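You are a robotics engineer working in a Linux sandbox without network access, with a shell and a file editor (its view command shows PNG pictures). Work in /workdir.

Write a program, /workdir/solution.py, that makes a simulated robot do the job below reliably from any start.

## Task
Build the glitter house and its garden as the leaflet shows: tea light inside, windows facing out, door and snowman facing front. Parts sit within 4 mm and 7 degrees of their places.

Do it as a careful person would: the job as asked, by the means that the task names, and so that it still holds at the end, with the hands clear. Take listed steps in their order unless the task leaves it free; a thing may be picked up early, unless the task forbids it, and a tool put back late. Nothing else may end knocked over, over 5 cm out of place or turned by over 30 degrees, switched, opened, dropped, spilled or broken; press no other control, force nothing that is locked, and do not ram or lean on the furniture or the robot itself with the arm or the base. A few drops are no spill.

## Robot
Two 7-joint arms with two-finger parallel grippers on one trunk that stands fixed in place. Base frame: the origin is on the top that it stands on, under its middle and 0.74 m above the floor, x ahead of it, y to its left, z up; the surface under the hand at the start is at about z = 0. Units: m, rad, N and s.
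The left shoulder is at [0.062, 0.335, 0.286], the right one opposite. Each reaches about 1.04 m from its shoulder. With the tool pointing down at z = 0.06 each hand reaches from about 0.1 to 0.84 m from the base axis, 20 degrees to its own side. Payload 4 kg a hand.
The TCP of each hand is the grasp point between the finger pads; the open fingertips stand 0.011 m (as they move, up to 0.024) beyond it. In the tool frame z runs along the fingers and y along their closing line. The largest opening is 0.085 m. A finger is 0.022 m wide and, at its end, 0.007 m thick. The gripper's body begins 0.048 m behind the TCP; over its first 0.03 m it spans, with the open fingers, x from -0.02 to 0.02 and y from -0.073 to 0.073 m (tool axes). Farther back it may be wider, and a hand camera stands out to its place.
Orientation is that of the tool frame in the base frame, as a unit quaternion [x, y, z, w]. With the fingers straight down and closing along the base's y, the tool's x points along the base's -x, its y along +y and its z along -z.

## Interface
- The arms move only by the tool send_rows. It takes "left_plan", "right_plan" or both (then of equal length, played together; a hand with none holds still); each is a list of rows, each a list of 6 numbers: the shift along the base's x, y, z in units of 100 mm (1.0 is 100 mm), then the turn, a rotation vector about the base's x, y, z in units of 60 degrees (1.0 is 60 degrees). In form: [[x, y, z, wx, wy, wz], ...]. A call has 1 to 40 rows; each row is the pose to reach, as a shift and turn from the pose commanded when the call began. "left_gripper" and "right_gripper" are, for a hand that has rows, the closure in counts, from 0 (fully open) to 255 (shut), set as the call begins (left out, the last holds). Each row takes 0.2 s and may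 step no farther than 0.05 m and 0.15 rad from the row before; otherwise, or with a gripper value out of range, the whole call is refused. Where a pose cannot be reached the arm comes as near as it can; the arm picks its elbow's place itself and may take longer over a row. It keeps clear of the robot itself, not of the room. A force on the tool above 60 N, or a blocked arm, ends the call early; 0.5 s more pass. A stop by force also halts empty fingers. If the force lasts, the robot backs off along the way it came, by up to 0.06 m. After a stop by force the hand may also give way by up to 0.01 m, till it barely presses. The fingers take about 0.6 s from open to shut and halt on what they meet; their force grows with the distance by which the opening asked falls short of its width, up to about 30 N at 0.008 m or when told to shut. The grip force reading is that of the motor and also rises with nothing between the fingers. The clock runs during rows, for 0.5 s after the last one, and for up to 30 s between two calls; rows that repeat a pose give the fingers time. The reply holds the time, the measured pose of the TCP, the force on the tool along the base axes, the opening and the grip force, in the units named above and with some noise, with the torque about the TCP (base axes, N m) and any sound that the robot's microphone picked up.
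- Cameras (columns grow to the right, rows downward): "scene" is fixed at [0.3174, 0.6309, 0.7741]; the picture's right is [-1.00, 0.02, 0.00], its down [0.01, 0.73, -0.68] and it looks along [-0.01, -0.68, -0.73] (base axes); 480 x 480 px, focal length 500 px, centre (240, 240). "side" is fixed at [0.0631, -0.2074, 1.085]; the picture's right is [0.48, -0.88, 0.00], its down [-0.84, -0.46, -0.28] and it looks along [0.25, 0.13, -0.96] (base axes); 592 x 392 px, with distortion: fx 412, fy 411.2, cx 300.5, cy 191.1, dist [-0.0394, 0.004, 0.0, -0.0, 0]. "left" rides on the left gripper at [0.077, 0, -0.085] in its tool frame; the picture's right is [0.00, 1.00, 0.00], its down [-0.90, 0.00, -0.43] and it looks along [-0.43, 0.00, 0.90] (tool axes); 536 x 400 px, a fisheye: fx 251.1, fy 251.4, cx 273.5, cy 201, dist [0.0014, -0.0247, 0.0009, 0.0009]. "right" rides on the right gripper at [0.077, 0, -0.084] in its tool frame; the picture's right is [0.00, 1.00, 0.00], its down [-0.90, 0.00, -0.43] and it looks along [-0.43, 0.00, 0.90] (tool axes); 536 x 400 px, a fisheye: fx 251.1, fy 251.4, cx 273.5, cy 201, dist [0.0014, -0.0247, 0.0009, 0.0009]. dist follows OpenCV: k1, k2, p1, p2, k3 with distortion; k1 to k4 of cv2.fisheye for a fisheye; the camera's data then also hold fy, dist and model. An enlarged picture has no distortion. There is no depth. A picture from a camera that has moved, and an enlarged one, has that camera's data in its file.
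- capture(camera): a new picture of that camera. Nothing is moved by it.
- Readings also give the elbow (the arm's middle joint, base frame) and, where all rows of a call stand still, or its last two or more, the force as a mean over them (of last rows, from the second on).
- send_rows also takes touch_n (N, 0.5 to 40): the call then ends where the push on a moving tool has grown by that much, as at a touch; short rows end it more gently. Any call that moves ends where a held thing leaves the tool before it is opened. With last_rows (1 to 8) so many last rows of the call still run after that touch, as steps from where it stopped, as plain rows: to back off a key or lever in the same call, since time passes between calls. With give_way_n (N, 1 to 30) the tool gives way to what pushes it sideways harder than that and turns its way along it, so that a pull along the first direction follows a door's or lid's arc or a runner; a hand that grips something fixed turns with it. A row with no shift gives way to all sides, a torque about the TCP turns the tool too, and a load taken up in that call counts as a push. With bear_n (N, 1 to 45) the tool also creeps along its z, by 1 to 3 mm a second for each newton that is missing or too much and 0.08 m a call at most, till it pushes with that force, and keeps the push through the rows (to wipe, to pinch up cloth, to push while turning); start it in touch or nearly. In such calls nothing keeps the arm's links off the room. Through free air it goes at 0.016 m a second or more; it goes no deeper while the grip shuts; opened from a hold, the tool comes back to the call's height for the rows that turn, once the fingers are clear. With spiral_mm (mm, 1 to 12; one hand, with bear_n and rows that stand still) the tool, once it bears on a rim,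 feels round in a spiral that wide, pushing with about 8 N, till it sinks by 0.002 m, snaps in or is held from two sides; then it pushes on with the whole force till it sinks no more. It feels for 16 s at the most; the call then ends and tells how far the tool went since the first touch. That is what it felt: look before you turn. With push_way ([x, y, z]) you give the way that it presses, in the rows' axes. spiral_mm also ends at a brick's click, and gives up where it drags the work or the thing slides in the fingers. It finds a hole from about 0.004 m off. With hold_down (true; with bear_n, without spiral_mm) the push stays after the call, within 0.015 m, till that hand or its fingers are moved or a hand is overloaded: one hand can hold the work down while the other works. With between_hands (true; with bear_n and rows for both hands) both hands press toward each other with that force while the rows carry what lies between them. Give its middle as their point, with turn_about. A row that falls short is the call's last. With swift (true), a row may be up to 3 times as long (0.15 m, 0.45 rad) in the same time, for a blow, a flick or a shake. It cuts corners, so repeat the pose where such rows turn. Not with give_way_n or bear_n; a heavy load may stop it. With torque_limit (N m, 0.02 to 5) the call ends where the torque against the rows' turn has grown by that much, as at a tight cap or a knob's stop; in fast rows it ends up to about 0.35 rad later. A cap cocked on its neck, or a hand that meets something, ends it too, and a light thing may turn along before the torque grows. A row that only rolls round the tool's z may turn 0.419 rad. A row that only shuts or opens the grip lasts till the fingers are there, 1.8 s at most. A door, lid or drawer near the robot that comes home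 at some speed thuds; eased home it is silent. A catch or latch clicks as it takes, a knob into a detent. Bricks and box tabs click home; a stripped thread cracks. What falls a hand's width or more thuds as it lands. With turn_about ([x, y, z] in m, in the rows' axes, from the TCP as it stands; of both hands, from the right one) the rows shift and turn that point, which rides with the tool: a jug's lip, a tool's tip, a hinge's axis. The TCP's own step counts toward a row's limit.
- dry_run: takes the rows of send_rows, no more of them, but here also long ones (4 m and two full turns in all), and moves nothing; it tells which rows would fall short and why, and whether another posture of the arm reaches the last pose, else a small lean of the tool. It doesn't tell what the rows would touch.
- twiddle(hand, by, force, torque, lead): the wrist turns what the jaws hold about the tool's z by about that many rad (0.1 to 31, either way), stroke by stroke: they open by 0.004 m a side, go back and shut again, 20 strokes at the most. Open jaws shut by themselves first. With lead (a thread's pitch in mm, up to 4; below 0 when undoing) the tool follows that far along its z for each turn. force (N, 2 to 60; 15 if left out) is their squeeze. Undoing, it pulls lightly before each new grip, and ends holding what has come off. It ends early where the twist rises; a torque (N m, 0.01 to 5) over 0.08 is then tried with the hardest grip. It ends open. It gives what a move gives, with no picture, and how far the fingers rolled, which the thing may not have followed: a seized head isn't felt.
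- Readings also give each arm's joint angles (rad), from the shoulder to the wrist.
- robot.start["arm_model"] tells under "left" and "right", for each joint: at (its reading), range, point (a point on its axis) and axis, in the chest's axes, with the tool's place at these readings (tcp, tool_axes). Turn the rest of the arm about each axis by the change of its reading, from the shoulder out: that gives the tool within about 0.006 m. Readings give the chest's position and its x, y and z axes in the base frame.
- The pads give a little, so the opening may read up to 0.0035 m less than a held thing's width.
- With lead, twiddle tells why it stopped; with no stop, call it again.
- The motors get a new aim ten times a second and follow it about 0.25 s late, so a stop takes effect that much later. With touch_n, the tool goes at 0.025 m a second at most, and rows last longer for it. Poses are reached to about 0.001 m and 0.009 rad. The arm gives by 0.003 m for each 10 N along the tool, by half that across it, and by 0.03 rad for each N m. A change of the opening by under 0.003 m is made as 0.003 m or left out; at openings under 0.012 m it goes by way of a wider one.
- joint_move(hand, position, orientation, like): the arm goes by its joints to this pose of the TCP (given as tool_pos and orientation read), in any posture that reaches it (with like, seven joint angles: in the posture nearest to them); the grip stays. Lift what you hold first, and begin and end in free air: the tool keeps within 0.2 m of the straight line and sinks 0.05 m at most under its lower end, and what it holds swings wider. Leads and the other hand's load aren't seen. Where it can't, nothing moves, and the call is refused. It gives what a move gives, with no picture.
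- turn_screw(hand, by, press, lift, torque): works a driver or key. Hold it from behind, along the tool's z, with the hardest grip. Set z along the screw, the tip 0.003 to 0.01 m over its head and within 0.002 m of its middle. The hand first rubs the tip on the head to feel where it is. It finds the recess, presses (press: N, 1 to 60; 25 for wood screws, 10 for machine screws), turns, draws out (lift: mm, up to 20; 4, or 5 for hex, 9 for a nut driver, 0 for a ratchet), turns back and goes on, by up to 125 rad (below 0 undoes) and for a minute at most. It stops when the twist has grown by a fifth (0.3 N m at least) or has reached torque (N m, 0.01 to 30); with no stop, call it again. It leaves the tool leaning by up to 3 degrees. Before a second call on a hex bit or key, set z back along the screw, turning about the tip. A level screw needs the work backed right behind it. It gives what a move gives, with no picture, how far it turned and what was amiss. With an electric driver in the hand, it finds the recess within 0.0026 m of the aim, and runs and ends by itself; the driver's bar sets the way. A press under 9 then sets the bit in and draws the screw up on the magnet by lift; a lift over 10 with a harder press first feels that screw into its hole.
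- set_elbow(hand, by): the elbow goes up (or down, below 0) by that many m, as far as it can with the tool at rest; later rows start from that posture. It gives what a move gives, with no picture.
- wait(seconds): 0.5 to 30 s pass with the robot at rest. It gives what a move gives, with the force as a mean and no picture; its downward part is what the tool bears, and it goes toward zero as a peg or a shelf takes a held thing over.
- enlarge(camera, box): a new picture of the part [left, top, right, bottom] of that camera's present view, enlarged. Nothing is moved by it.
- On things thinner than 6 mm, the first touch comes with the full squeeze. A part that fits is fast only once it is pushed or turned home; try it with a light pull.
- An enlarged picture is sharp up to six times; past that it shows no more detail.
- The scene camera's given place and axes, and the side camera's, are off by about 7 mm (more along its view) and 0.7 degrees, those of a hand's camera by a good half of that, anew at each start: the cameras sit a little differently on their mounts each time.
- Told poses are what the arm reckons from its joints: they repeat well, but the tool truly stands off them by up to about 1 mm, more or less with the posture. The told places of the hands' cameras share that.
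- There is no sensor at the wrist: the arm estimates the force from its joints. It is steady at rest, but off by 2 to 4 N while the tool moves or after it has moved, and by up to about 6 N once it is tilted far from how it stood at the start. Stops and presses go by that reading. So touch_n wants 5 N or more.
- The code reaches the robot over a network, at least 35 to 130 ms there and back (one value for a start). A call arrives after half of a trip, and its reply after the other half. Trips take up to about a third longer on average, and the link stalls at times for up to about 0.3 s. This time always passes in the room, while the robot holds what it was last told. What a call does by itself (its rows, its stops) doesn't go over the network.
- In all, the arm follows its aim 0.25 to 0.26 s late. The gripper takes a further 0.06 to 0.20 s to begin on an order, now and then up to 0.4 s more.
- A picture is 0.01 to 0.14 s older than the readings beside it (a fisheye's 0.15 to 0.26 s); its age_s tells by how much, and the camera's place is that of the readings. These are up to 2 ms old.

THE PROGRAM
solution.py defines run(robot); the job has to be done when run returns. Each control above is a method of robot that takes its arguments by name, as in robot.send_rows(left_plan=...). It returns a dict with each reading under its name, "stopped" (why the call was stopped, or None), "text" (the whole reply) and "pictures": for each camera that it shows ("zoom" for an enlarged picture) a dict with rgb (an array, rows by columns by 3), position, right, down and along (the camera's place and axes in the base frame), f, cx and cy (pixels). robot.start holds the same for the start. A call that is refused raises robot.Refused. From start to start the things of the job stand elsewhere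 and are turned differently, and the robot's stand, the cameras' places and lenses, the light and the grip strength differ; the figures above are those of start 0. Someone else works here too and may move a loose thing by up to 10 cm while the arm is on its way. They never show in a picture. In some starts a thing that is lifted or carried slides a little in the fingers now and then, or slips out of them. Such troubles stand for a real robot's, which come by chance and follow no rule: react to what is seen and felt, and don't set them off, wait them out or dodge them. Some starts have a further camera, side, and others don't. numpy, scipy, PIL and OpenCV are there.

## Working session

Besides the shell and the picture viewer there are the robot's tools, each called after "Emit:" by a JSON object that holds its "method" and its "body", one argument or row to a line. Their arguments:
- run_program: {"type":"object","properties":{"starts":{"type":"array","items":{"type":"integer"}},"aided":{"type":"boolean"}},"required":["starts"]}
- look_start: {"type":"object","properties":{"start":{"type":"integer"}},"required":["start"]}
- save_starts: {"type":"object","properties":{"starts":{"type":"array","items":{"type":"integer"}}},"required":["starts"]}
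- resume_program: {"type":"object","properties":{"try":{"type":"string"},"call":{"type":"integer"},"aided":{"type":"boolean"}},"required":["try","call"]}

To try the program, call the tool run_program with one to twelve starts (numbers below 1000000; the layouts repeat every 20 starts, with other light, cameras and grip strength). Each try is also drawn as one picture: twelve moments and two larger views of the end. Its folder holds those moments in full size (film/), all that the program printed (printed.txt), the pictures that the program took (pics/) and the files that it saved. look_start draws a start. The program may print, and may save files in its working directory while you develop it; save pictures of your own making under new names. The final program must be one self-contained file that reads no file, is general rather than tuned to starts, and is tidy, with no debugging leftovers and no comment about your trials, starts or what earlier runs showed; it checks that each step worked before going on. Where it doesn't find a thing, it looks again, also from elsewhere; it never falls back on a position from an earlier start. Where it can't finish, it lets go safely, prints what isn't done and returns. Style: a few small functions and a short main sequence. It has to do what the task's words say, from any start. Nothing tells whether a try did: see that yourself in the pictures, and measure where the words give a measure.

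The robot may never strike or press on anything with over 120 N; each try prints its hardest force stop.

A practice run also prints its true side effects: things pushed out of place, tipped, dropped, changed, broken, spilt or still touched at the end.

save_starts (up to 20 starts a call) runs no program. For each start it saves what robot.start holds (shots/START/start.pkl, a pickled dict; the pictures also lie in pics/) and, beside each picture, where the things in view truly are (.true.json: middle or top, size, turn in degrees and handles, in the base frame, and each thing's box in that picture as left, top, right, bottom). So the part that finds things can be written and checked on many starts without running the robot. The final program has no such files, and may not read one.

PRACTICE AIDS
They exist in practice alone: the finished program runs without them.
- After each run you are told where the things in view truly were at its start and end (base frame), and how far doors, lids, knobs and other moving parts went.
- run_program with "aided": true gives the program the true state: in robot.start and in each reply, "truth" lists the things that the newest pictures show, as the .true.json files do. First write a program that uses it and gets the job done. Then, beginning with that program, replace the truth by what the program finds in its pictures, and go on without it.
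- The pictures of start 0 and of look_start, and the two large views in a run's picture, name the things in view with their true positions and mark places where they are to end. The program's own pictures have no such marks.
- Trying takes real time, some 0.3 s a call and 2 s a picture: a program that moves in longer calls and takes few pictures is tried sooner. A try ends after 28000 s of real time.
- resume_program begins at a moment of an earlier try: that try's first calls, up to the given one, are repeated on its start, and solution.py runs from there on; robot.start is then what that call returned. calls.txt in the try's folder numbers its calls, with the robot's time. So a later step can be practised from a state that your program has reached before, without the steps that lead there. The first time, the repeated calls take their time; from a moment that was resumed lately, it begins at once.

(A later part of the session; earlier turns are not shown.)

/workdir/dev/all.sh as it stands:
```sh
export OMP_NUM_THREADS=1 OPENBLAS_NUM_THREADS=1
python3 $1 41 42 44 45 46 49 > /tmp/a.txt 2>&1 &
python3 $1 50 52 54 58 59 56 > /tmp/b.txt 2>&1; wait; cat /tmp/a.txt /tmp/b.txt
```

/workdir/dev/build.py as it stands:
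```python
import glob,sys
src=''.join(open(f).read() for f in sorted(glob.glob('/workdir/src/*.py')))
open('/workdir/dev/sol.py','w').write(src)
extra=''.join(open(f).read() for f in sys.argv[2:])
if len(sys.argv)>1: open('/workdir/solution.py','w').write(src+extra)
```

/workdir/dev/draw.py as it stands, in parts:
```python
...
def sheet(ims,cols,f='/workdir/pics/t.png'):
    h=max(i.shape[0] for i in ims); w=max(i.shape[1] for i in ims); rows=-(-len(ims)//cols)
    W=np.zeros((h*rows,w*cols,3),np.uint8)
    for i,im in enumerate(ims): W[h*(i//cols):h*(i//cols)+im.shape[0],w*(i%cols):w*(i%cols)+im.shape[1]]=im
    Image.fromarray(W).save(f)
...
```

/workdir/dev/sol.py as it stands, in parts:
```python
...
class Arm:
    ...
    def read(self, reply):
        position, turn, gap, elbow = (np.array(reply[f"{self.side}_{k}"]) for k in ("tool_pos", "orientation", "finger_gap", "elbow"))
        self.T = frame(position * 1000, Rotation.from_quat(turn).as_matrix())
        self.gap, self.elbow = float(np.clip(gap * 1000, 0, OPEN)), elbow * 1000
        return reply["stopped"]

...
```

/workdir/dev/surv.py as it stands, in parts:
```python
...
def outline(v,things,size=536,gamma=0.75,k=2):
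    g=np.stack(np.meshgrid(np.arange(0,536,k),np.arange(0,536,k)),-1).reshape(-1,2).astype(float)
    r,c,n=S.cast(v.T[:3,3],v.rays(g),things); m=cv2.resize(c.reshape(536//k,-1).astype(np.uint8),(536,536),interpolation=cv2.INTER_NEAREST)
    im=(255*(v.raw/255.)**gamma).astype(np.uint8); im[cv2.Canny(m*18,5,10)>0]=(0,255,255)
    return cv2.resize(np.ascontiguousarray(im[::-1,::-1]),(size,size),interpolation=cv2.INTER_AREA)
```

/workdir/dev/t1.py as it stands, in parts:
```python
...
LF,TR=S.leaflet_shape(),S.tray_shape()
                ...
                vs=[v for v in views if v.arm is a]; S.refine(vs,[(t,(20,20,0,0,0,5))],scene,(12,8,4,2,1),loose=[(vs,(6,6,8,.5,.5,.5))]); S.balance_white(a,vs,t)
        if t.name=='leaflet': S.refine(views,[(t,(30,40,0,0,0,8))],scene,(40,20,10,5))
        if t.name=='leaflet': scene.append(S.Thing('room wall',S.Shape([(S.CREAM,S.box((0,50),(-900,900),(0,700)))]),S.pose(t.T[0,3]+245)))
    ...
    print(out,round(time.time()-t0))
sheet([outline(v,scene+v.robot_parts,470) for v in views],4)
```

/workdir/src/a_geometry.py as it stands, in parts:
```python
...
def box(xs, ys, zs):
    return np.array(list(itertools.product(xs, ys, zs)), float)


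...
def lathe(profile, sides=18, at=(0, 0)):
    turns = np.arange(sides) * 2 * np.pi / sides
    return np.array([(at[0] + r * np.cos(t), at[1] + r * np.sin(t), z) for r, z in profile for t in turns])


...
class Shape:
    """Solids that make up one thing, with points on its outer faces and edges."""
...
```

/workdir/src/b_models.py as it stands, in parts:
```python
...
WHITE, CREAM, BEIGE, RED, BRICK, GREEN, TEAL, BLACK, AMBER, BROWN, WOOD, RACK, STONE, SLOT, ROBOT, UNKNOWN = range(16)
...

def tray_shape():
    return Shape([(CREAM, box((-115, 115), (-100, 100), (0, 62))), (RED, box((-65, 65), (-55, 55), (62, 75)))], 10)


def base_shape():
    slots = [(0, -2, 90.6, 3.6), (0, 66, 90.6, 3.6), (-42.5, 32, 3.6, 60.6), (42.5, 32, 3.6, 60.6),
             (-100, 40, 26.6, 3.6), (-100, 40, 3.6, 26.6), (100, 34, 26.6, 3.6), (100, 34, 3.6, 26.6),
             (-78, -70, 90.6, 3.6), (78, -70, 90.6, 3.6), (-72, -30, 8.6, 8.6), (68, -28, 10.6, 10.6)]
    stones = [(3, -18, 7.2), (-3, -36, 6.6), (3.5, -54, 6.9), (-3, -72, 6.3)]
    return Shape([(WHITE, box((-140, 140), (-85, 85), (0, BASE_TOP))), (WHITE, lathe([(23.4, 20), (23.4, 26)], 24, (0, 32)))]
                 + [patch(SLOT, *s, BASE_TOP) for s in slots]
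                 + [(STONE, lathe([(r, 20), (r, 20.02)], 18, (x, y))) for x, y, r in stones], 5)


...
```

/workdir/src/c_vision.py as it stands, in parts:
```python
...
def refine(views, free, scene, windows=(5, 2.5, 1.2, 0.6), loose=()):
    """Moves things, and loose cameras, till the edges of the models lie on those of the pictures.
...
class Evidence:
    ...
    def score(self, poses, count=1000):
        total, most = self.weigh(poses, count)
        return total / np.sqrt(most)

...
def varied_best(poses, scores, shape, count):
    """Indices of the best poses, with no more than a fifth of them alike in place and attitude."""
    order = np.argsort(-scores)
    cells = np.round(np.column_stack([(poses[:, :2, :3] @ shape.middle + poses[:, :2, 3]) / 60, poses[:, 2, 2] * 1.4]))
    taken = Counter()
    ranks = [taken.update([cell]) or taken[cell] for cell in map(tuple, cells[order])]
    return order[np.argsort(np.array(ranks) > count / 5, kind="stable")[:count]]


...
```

View /workdir/pics/t.png

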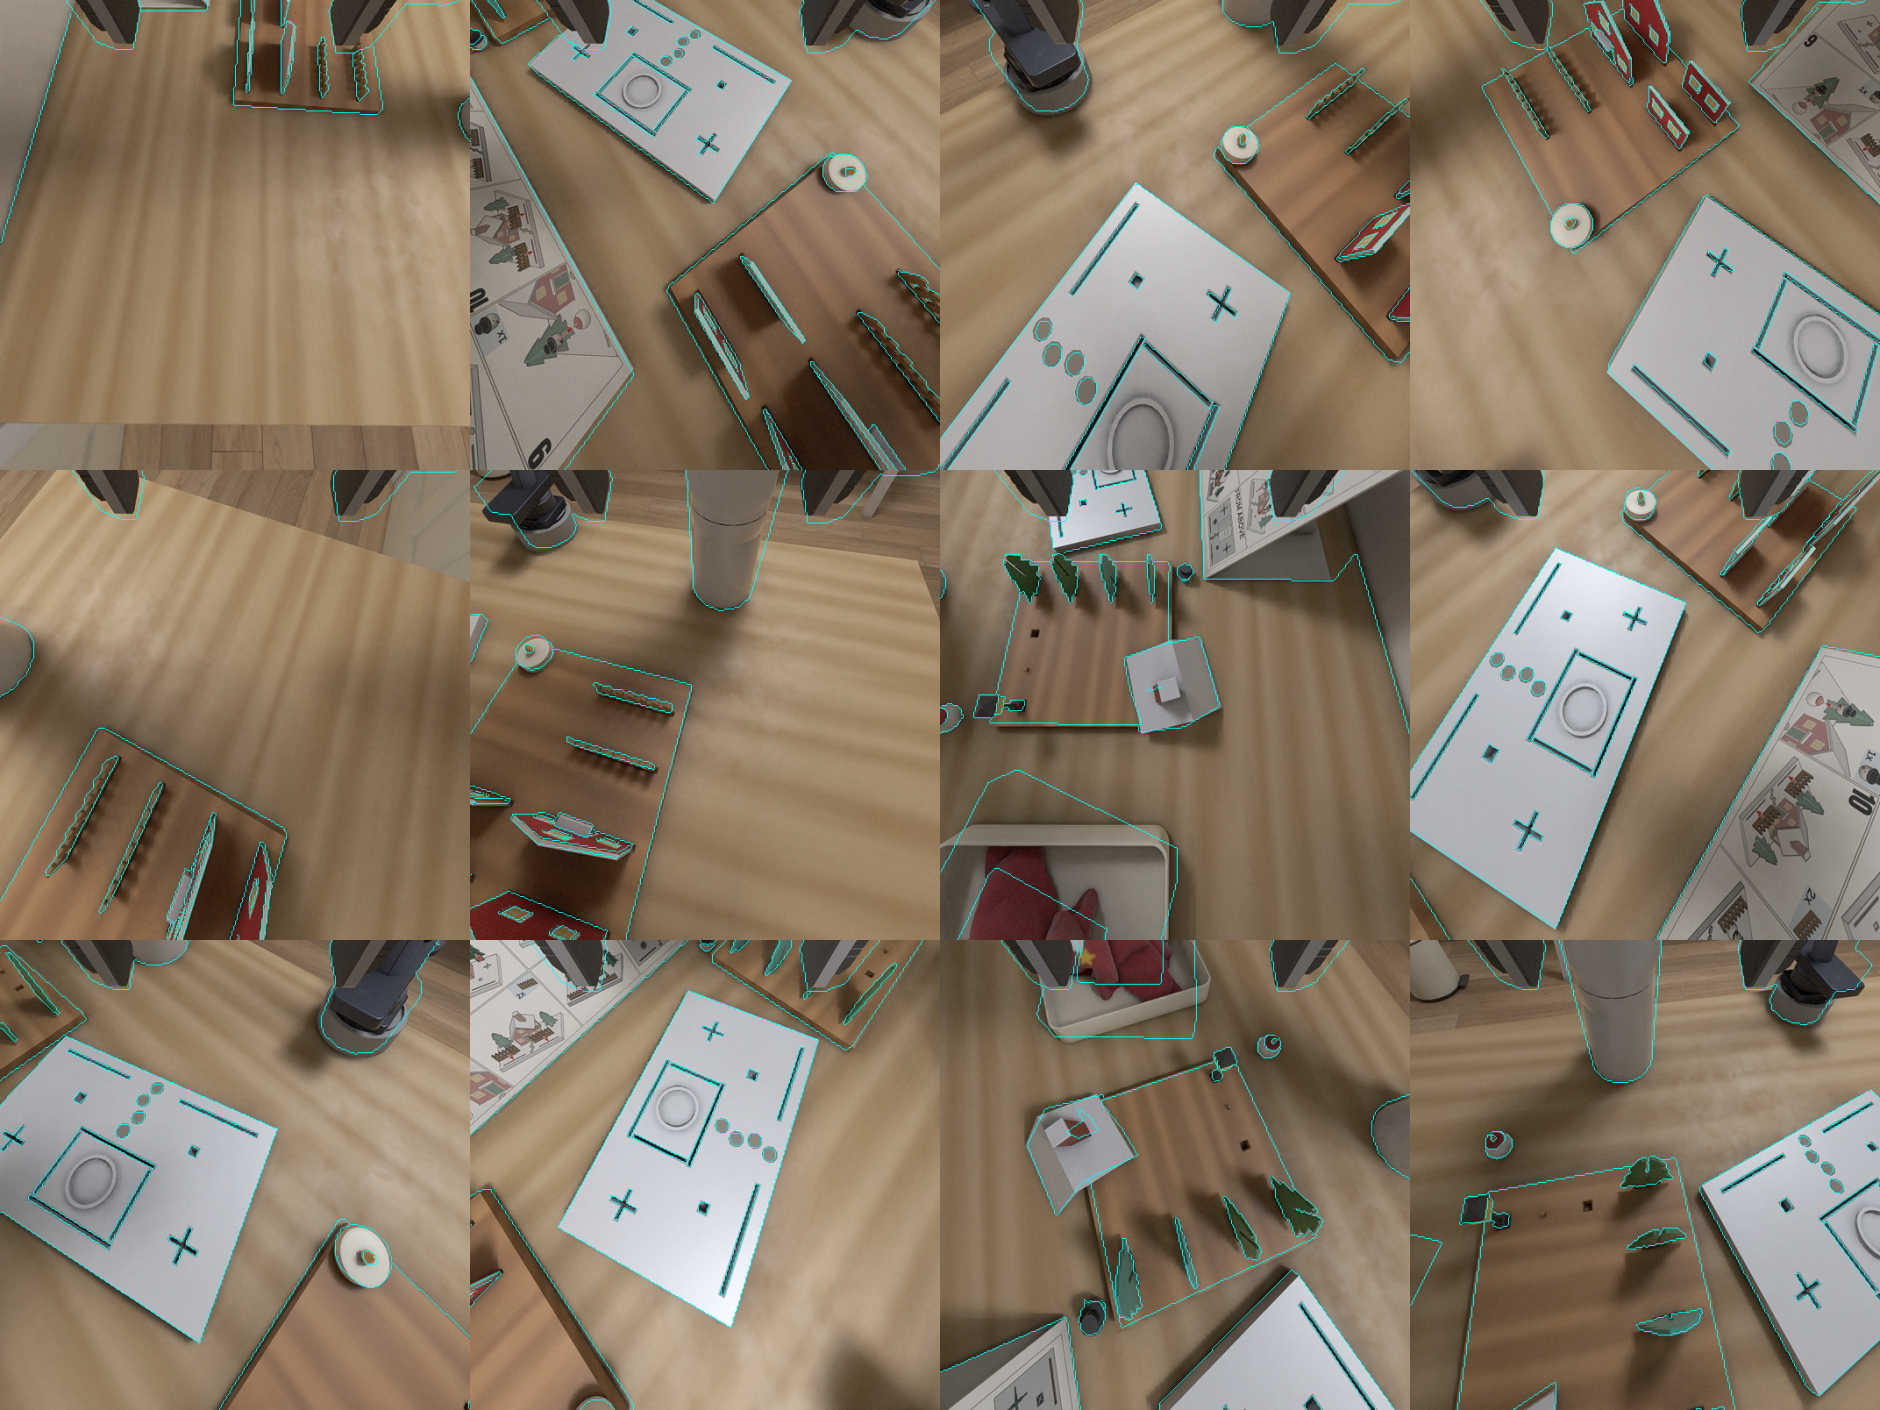

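```bash
cd /workdir; python3 - <<'E'
p='src/b_models.py'; s=open(p).read()
a=s.index('def tray_shape'); b=s.index('def base_shape')
s=s[:a]+'''def tray_shape():
    sides = [box((-118, 118), (96, 100), (0, 60)), box((114, 118), (-100, 100), (0, 60))]
    return Shape([(CREAM, p) for side in sides for p in (side, side * (-1, -1, 1))]
                 + [(CREAM, box((-114, 114), (-96, 96), (0, 5))), (RED, lathe([(75, 5), (65, 35), (30, 55)], 24))], 8)


'''+s[b:]
open(p,'w').write(s)
p='src/c_vision.py'; s=open(p).read()
s=s.replace("return total / np.sqrt(most)","return total / np.sqrt(most + 0.3)")
s=s.replace("no more than a fifth of them","no more than a few of them").replace("> count / 5","> 3 + count / 15")
open(p,'w').write(s)
p='dev/t1.py'; s=open(p).read()
s=s.replace("if t.name=='leaflet': S.refine(views,[(t,(30,40,0,0,0,8))],scene,(40,20,10,5))","if t.name in('leaflet','tray'): S.refine(views,[(t,(30,40,0,0,0,12))],scene,(40,20,10,5))")
s=s.replace("sheet([outline(v,scene+v.robot_parts,470) for v in views],4)","    if s>49: IM+=[outline(views[i],scene,400) for i in (6,10)]\nif IM: sheet(IM,4)").replace("LF,TR=","IM=[]\nLF,TR=")
open(p,'w').write(s)
E
python3 dev/build.py; bash dev/all.sh dev/t1.py
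```

```text
41 | base 0.89 d0 a0 | leaf 0.72 [452. -11. -91.]| tree 0.39 d1 a1 | wall 0.47 d2 a0 | tray 0.33 [ 294. -669.  -90.]| roof 0.83 d1 a11 | tea 0.63 d2 t4/0 | body 0.51 [[0.18, 0.17], [0.36, 0.55]]d230 t9/0 | head 0.63 d5 t83/82  21
42 | base 0.88 d1 a0 | leaf 0.70 [487.  27. -91.]| tree 0.34 d1 a0 | wall 0.41 d3 a1 | tray 0.35 [ 323. -626. -103.]| roof 0.74 d1 a9 | tea 0.55 d1 t3/0 | body 0.50 [[0.26, 0.13], [0.53, 0.36]]d345 t12/0 | head 0.47 d4 t89/82  20
44 | base 0.88 d1 a0 | leaf 0.67 [487.  10. -91.]| tree 0.36 d0 a1 | wall 0.39 d3 a0 | tray 0.34 [ 327. -625. -100.]| roof 0.73 d6 a12 | tea 0.66 d1 t5/0 | body 0.36 d1 t1/0 | head 0.35 d2 t99/82  21
45 | base 0.88 d1 a0 | leaf 0.68 [490.  13. -90.]| tree 0.36 d1 a0 | wall 0.45 d2 a0 | tray 0.32 [ 331. -629.  -98.]| roof 0.71 d2 a11 | tea 0.59 d1 t2/0 | body 0.44 [[0.26, -0.04], [0.6, 0.8]]d343 t6/90 | head 0.23 d4 t32/0  22
46 | base 0.87 d2 a0 | leaf 0.69 [492.   1. -86.]| tree 0.34 d0 a0 | wall 0.42 d0 a0 | tray 0.34 [ 324. -630. -101.]| roof 0.73 d8 a5 | tea 0.60 d1 t2/0 | body 0.43 d1 t8/0 | head 0.42 d5 t19/0  24
49 | base 0.88 d1 a0 | leaf 0.61 [499. -96. -90.]| tree 0.48 d1 a0 | wall 0.40 d1 a0 | tray 0.37 [ 337. -718.  -96.]| roof 0.74 d4 a8 | tea 0.60 d1 t4/0 | body 0.37 d1 t3/0 | head 0.44 d2 t6/0  23
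50 | base 0.88 d0 a0 | leaf 0.69 [498.  15. -94.]| tree 0.39 d1 a1 | wall 0.42 d1 a1 | tray 0.27 [ 338. -623.  -94.]| roof 0.81 d1 a9 | tea 0.55 d5 t122/91 | body 0.39 d1 t9/0 | head 0.45 d3 t101/85  21
52 | base 0.88 d1 a0 | leaf 0.67 [498.  -8. -99.]| tree 0.34 d2 a1 | wall 0.39 d1 a0 | tray 0.33 [ 324. -622. -102.]| roof 0.82 d2 a2 | tea 0.67 d1 t3/0 | body 0.46 [[0.27, 0.25], [0.59, 0.74]]d245 t8/0 | head 0.43 d3 t11/0  21
54 | base 0.85 d2 a0 | leaf 0.69 [452. -68. -99.]| tree 0.41 d3 a1 | wall 0.42 d1 a0 | tray 0.30 [ 298. -720.  -90.]| roof 0.74 d4 a6 | tea 0.65 d2 t9/0 | body 0.38 d2 t6/0 | head 0.17 d3 t13/0  21
58 | base 0.89 d0 a0 | leaf 0.76 [448. 149. -95.]| tree 0.38 d1 a1 | wall 0.35 d1 a0 | tray 0.27 [ 278. -527.  -96.]| roof 0.73 d1 a12 | tea 0.46 d3 t132/131 | body 0.40 d2 t5/0 | head 0.46 d6 t2/0  23
59 | base 0.88 d0 a0 | leaf 0.72 [398. -10. -95.]| tree 0.35 d3 a1 | wall 0.36 d1 a0 | tray 0.24 [ 235. -620.  -96.]| roof 0.83 d1 a11 | tea 0.52 d2 t1/0 | body 0.34 d1 t4/0 | head 0.58 [[0.19, 0.13], [0.33, 0.94]]d139 t77/0  24
56 | base 0.87 d1 a0 | leaf 0.77 [401. 148. -97.]| tree 0.36 d1 a0 | wall 0.07 [[0.0, 0.19], [0.07, 1.05]]d530 a20 | tray 0.26 [ 246. -532.  -90.]| roof 0.73 d2 a10 | tea 0.43 [[0.12, 0.05], [0.28, 1.04]]d805 t4/0 | body 0.40 [[0.28, 0.14], [0.7, 0.43]]d256 t10/0 | head 0.48 d2 t5/0  24
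```

View /workdir/pics/t.png

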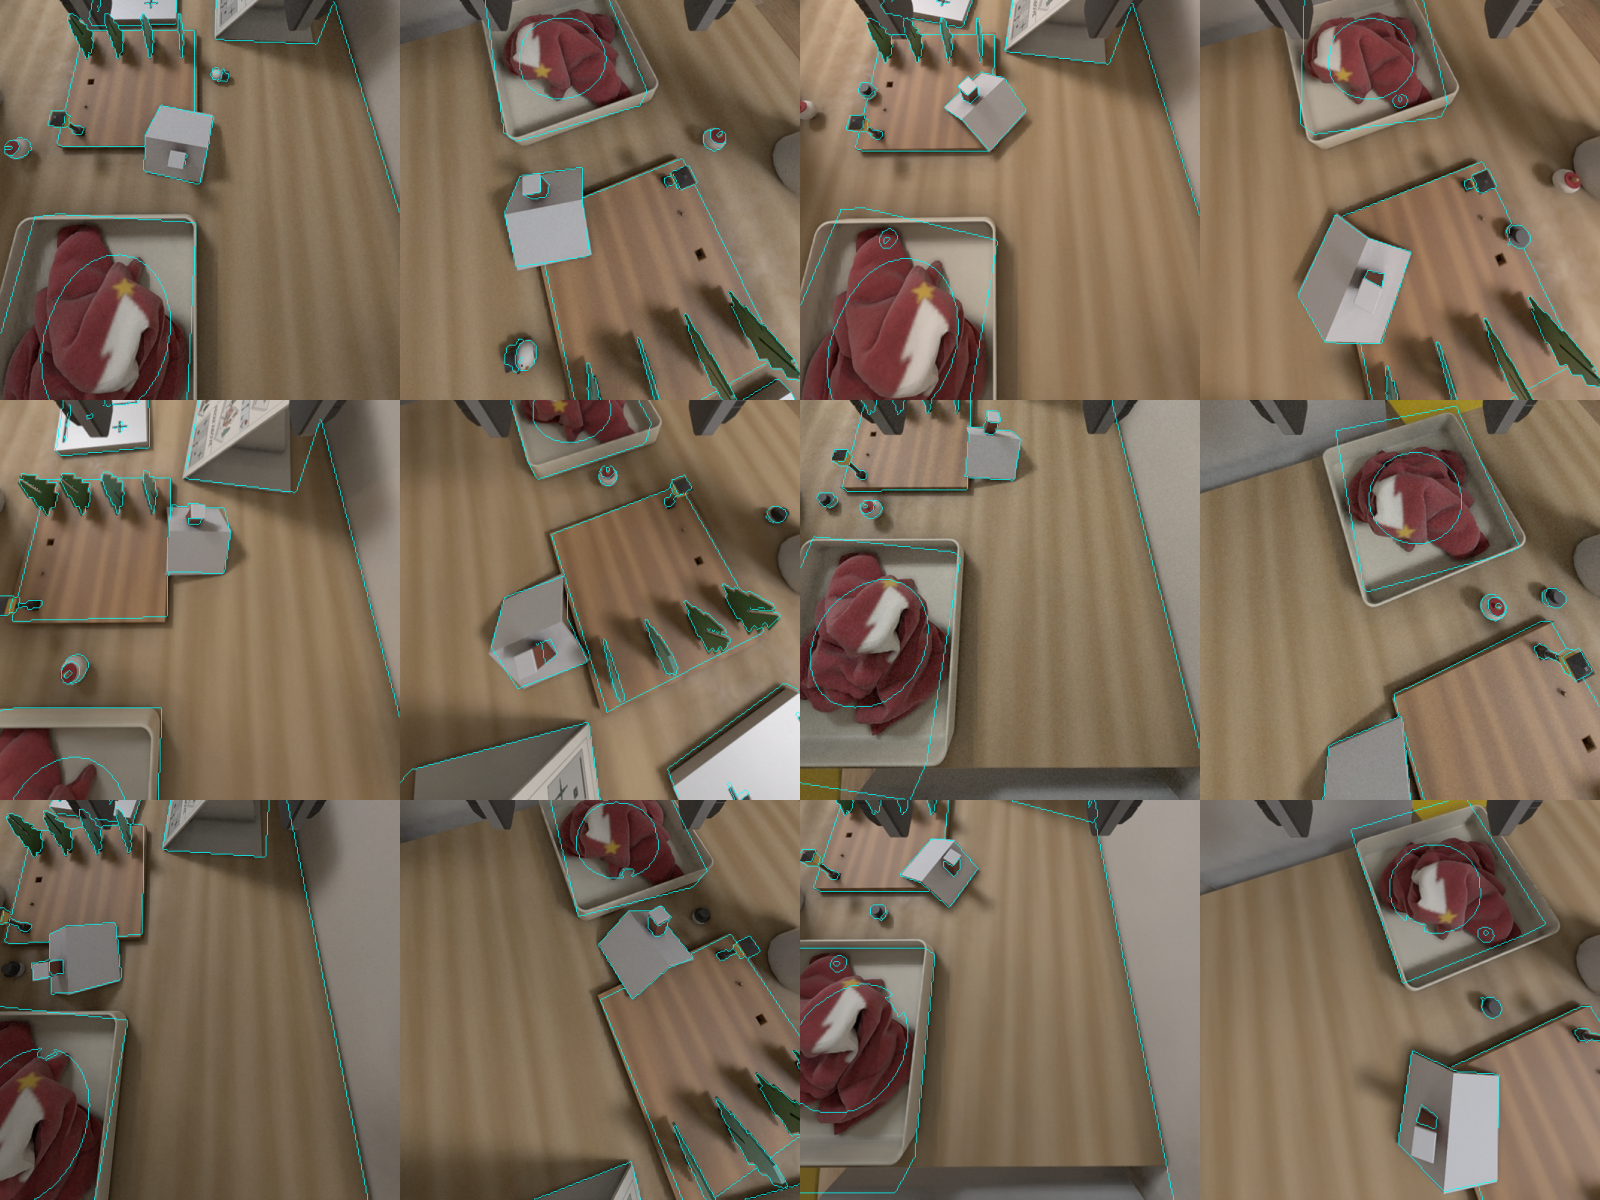

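```bash
cd /workdir && wc -l src/*.py dev/*.py && cat src/a_geometry.py src/b_models.py
```

```text
  193 src/a_geometry.py
  103 src/b_models.py
  269 src/c_vision.py
  101 src/d_robot.py
    5 dev/build.py
   23 dev/draw.py
   73 dev/exp1.py
   34 dev/exp2.py
   24 dev/exp3.py
   18 dev/exp4.py
   21 dev/exp_common.py
   24 dev/kit_truth.py
   58 dev/lib0.py
   12 dev/m1.py
   56 dev/m_base.py
   29 dev/rect.py
   15 dev/sheet.py
  666 dev/sol.py
   18 dev/surv.py
   31 dev/t1.py
    9 dev/t2.py
   21 dev/t_calib.py
    3 dev/truth.py
 1806 total
"""Builds the glitter house and its garden in the leaflet's order.

Every thing is modelled as a few convex solids. The hand cameras find the things by matching these models
to their pictures, and grips and paths are chosen by testing a model of the hand against them.
Lengths are in mm, angles in degrees unless said otherwise, poses are 4 x 4 matrices.
"""
import itertools
from collections import Counter
from functools import lru_cache

import cv2
import numpy as np
from numpy.linalg import inv, norm
from scipy.spatial import ConvexHull
from scipy.spatial.transform import Rotation

UP = np.array([0.0, 0.0, 1.0])


class Trouble(Exception):
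    """A step did not work out."""


# ---------------------------------------------------------------- geometry

def frame(position, rotation=np.eye(3)):
    T = np.eye(4)
    T[:3, :3], T[:3, 3] = rotation, position
    return T


def pose(x=0, y=0, z=0, yaw=0, pitch=0, roll=0):
    return frame((x, y, z), Rotation.from_euler("ZYX", (yaw, pitch, roll), degrees=True).as_matrix())


def nudge(d):
    """The pose of a shift d[:3] and a rotation vector d[3:]."""
    return frame(d[:3], cv2.Rodrigues(np.radians(d[3:]))[0])


def shifted(T, by):
    return frame(T[:3, 3] + by, T[:3, :3])


def moved(T, points):
    return points @ T[:3, :3].T + T[:3, 3]


def unit(v):
    return v / (norm(v, axis=-1, keepdims=True) + 1e-12)


def angle(a, b):
    return np.degrees(np.arccos(np.clip(np.sum(a * b, axis=-1), -1, 1)))


def turn_between(A, B):
    return np.degrees(Rotation.from_matrix(A[:3, :3].T @ B[:3, :3]).magnitude())


def box(xs, ys, zs):
    return np.array(list(itertools.product(xs, ys, zs)), float)


def plate(outline, ys=(-1.5, 1.5)):
    return np.array([(x, y, z) for x, z in outline for y in ys], float)


def lathe(profile, sides=18, at=(0, 0)):
    turns = np.arange(sides) * 2 * np.pi / sides
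    return np.array([(at[0] + r * np.cos(t), at[1] + r * np.sin(t), z) for r, z in profile for t in turns])


def mirrored(points):
    return points * (-1, 1, 1)


def rod(a, b, radius):
    along = unit(np.subtract(b, a))
    side = unit(np.cross(along, (0.31, 0.83, 0.46)))
    ring = lathe([(radius, 0)], 10) @ np.array([side, np.cross(along, side), along])
    return np.vstack([ring + a, ring + b])


class Solid:
    """A convex body of one colour, as the planes of its faces."""

    def __init__(self, colour, corners):
        self.colour, self.corners, self.hull = colour, corners, ConvexHull(corners)
        _, first = np.unique(np.round(self.hull.equations, 4), axis=0, return_index=True)
        self.planes = self.hull.equations[first]
        self.middle = (corners.min(0) + corners.max(0)) / 2
        self.radius = norm(corners - self.middle, axis=1).max()

    def distance(self, points):
        return (points @ self.planes[:, :3].T + self.planes[:, 3]).max(1)

    def edge_points(self, spacing):
        """Rows of: point, direction, and the normals of the two faces that meet there."""
        rows, normals = [], self.hull.equations[:, :3]
        for i, corners in enumerate(self.hull.simplices):
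            for k, j in enumerate(self.hull.neighbors[i]):
                a, b = self.corners[np.delete(corners, k)]
                if j > i and normals[i] @ normals[j] < 0.9999 and norm(b - a) > 0.5:
                    n = max(1, round(norm(b - a) / spacing))
                    rows += [[*(a + (b - a) * (s + 0.5) / n), *unit(b - a), *normals[i], *normals[j]] for s in range(n)]
        return np.array(rows)

    def face_points(self, spacing):
        """Rows of: point and normal, spread evenly over the surface."""
        a, b, c = self.corners[self.hull.simplices].transpose(1, 0, 2)
        area = np.cumsum(norm(np.cross(b - a, c - a), axis=1) / 2)
        k = np.arange(max(1, round(area[-1] / spacing ** 2)))
        face = np.searchsorted(area, (k + 0.5) / len(k) * area[-1])
        u, v = np.sqrt(k * 0.7548777 % 1)[:, None], (k * 0.5698403 % 1)[:, None]
        return np.hstack([(1 - u) * a[face] + u * (1 - v) * b[face] + u * v * c[face], self.hull.equations[face, :3]])


class Shape:
    """Solids that make up one thing, with points on its outer faces and edges."""

    def __init__(self, pieces, spacing=None):
        self.solids = [Solid(colour, corners) for colour, corners in pieces]
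        self.corners = np.vstack([s.corners for s in self.solids])
        self.middle = (self.corners.min(0) + self.corners.max(0)) / 2
        self.radius = norm(self.corners - self.middle, axis=1).max()
        if spacing:
            faces = [self.outside(s.face_points(spacing), s, 0.03) for s in self.solids]
            self.faces, self.spacing = np.vstack(faces), spacing
            self.colours = np.concatenate([np.full(len(f), s.colour) for f, s in zip(faces, self.solids)])
            self.edges = np.vstack([self.outside(s.edge_points(spacing / 2), s, -0.2) for s in self.solids])
            self.cloud = np.vstack([self.faces[:, :3], self.edges[::2, :3], self.corners])
            self.outline = self.corners[ConvexHull(self.corners).vertices]

    def outside(self, rows, own, margin):
        for solid in self.solids:
            if solid is not own and len(rows):
                rows = rows[solid.distance(rows[:, :3]) > margin]
        return rows

    def distance(self, points):
        return np.min([s.distance(points) for s in self.solids], axis=0)


class Thing:
    """A shape at a pose, T, which is None while unknown. It moves along with its carrier."""

    def __init__(self, name, shape, T=None, carrier=None):
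        self.name, self.shape = name, shape
        self.put(T, carrier)

    def put(self, T, carrier=None):
        self.carrier, self.local = carrier, T if carrier is None else inv(carrier.T) @ T

    T = property(lambda self: self.local if self.carrier is None else self.carrier.T @ self.local,
                 lambda self, T: self.put(T, self.carrier))

    def rides_on(self, other):
        return self.carrier is other or isinstance(self.carrier, Thing) and self.carrier.rides_on(other)

    def pose_on(self, other):
        return self.local if self.carrier is other else self.carrier.pose_on(other) @ self.local

    def middle(self):
        return moved(self.T, self.shape.middle)

    def cloud(self):
        return moved(self.T, self.shape.cloud)


def cast(origin, rays, things):
    """First hits of unit rays: their distance, colour and normal."""
    reach, colour, normal = np.full(len(rays), np.inf), np.full(len(rays), UNKNOWN), np.zeros((len(rays), 3))

    def passing(o, d, body):
        to = body.middle - o
        return np.flatnonzero(d @ to > np.sqrt(to @ to - body.radius ** 2) if to @ to > body.radius ** 2 else np.ones(len(d)))

    for thing in things:
        o, d = moved(inv(thing.T), origin), rays @ thing.T[:3, :3]
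        near = passing(o, d, thing.shape)
        for solid in thing.shape.solids if len(near) else ():
            k = near[passing(o, d[near], solid)]
            if len(k):
                slope = d[k] @ solid.planes[:, :3].T + 1e-12
                t = -(solid.planes[:, :3] @ o + solid.planes[:, 3]) / slope
                entries = np.where(slope < 0, t, -np.inf)
                entry = entries.max(1)
                hit = (entry < np.where(slope > 0, t, np.inf).min(1)) & (entry > 0) & (entry < reach[k])
                reach[k[hit]], colour[k[hit]] = entry[hit], solid.colour
                normal[k[hit]] = solid.planes[entries[hit].argmax(1), :3] @ thing.T[:3, :3].T
    return reach, colour, normal


# ---------------------------------------------------------------- the kit

WHITE, CREAM, BEIGE, RED, BRICK, GREEN, TEAL, BLACK, AMBER, BROWN, WOOD, RACK, STONE, SLOT, ROBOT, UNKNOWN = range(16)

BASE_TOP, RACK_TOP, SLOT_FLOOR = 20.0, 18.0, 7.0
BOARDS = ("base", "wall rack", "tree rack")
GABLE = [(-45, 0), (45, 0), (45, 74), (0, 119), (-45, 74)]


def patch(colour, x, y, dx, dy, z):
    return colour, box((x - dx / 2, x + dx / 2), (y - dy / 2, y + dy / 2), (z, z + 0.02))


def rack_shape(width, depth):
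    return Shape([(RACK, box((-width / 2, width / 2), (-depth / 2, depth / 2), (0, RACK_TOP)))], 5)


def leaflet_shape():
    return Shape([(CREAM, np.array([(x, y, z) for x in (-212, 212) for y, z in ((0, 0), (148, 257), (200, 0))]))], 10)


def tray_shape():
    sides = [box((-118, 118), (96, 100), (0, 60)), box((114, 118), (-100, 100), (0, 60))]
    return Shape([(CREAM, p) for side in sides for p in (side, side * (-1, -1, 1))]
                 + [(CREAM, box((-114, 114), (-96, 96), (0, 5))), (RED, lathe([(75, 5), (65, 35), (30, 55)], 24))], 8)


def base_shape():
    slots = [(0, -2, 90.6, 3.6), (0, 66, 90.6, 3.6), (-42.5, 32, 3.6, 60.6), (42.5, 32, 3.6, 60.6),
             (-100, 40, 26.6, 3.6), (-100, 40, 3.6, 26.6), (100, 34, 26.6, 3.6), (100, 34, 3.6, 26.6),
             (-78, -70, 90.6, 3.6), (78, -70, 90.6, 3.6), (-72, -30, 8.6, 8.6), (68, -28, 10.6, 10.6)]
    stones = [(3, -18, 7.2), (-3, -36, 6.6), (3.5, -54, 6.9), (-3, -72, 6.3)]
    return Shape([(WHITE, box((-140, 140), (-85, 85), (0, BASE_TOP))), (WHITE, lathe([(23.4, 20), (23.4, 26)], 24, (0, 32)))]
                 + [patch(SLOT, *s, BASE_TOP) for s in slots]
                 + [(STONE, lathe([(r, 20), (r, 20.02)], 18, (x, y))) for x, y, r in stones], 5)


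def painted(colour, xs, zs, layer):
    return colour, box(xs, (-1.5 - 0.02 * layer, -1.48 - 0.02 * layer), zs)


def wall_shape(outline, windows, extras=()):
    panes = [painted(colour, (x - 9 + rim, x + 9 - rim), (z - 11 + rim, z + 11 - rim), 1 + rim / 2)
             for x, z in windows for colour, rim in ((CREAM, 0), (AMBER, 2))]
    return Shape([(CREAM, plate(outline, (-1.48, 1.48))), (RED, plate(outline, (-1.5, -1.48))), (BEIGE, plate(outline, (1.48, 1.5))),
                  *panes, *extras], 3)


def door_wall_shape():
    return wall_shape(GABLE, [(-29.5, 42), (29.5, 42), (0, 86)], [
        painted(CREAM, (-12, 12), (13, 55), 1), painted(GREEN, (-10, 10), (15, 53), 2), (WHITE, box((-15, 15), (-9.5, -1.5), (57, 60)))])


def tree_shape(colour, slot_from_top):
    tiers = [(0, 13, 22, 13), (22, 29, 48, 17), (48, 23.5, 52, 21.7), (52, 21.7, 74, 12), (74, 18, 102, 5.5)]
    pieces = []
    for z0, w0, z1, w1 in tiers:
        if (z0 >= 52) == slot_from_top:
            half = plate([(1.8, z0), (w0, z0), (w1, z1), (1.8, z1)])
            pieces += [half, mirrored(half)]
        else:
            pieces.append(plate([(-w0, z0), (w0, z0), (w1, z1), (-w1, z1)]))
    return Shape([(colour, p) for p in pieces], 3)


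def fence_shape():
    pickets = [plate([(x - 4, 18), (x + 4, 18), (x + 4, 41), (x, 46), (x - 4, 41)]) for x in np.linspace(-41, 41, 7)]
    rails = [box((-45, 45), (-1.5, 1.5), zs) for zs in ((0, 18), (31, 37))]
    return Shape([(BROWN, p) for p in pickets + rails], 3)


def roof_shape():
    slope = plate([(0, 52), (52, 0), (52, 4.2), (0, 56.2)], (-44, 44))
    ribs = [plate([(0, 46.5), (46.5, 0), (52, 0), (0, 52)], ys) for ys in ((-42, -39), (39, 42))]
    halves = [(WHITE, p) for half in [slope] + ribs for p in (half, mirrored(half))]
    return Shape(halves + [(BRICK, plate([(13, 43.2), (31, 25.2), (31, 78), (13, 78)], (-1, 17))),
                           (WHITE, box((12, 32), (-2, 18), (78, 81)))], 3)


def lamp_shape():
    def square(*levels):
        return np.vstack([box((-h, h), (-h, h), (z,)) for h, z in levels])
    return Shape([(BLACK, square((5, 0), (5, 26))), (BLACK, square((2.5, 26), (2.5, 67))),
                  (AMBER, square((8, 67), (8, 83))), (BLACK, square((10, 83), (10, 84), (2, 93)))], 2)


def tea_light_shape():
    return Shape([(CREAM, lathe([(18.3, 0), (19, 0.7), (19, 17.3), (18.3, 18)], 24)),
                  (AMBER, lathe([(2.5, 18), (4.5, 23), (3.8, 29), (1, 37)], 10))], 2)


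def body_shape():
    return Shape([(WOOD, lathe([(3, 0), (4, 1), (4, 11.5)], 12)), (WOOD, lathe([(2.5, 40), (2.5, 47), (1.6, 49)], 12)),
                  (CREAM, lathe([(9.8, 11.5), (13.8, 17.5), (15, 24), (13.8, 30.5), (9.5, 37)])),
                  (RED, lathe([(10.8, 37), (10, 40)]))], 1.6)


def head_shape():
    return Shape([(CREAM, lathe([(6.5, 0), (10, 4), (11, 9), (10.3, 13.5), (8.3, 17.2)])),
                  (BLACK, lathe([(12, 17.2), (12, 19)])), (BLACK, lathe([(7.5, 19), (7.5, 30)])),
                  (AMBER, moved(pose(z=9, roll=90), lathe([(2, 10.5), (0.3, 17)], 8)))], 1.4)
```

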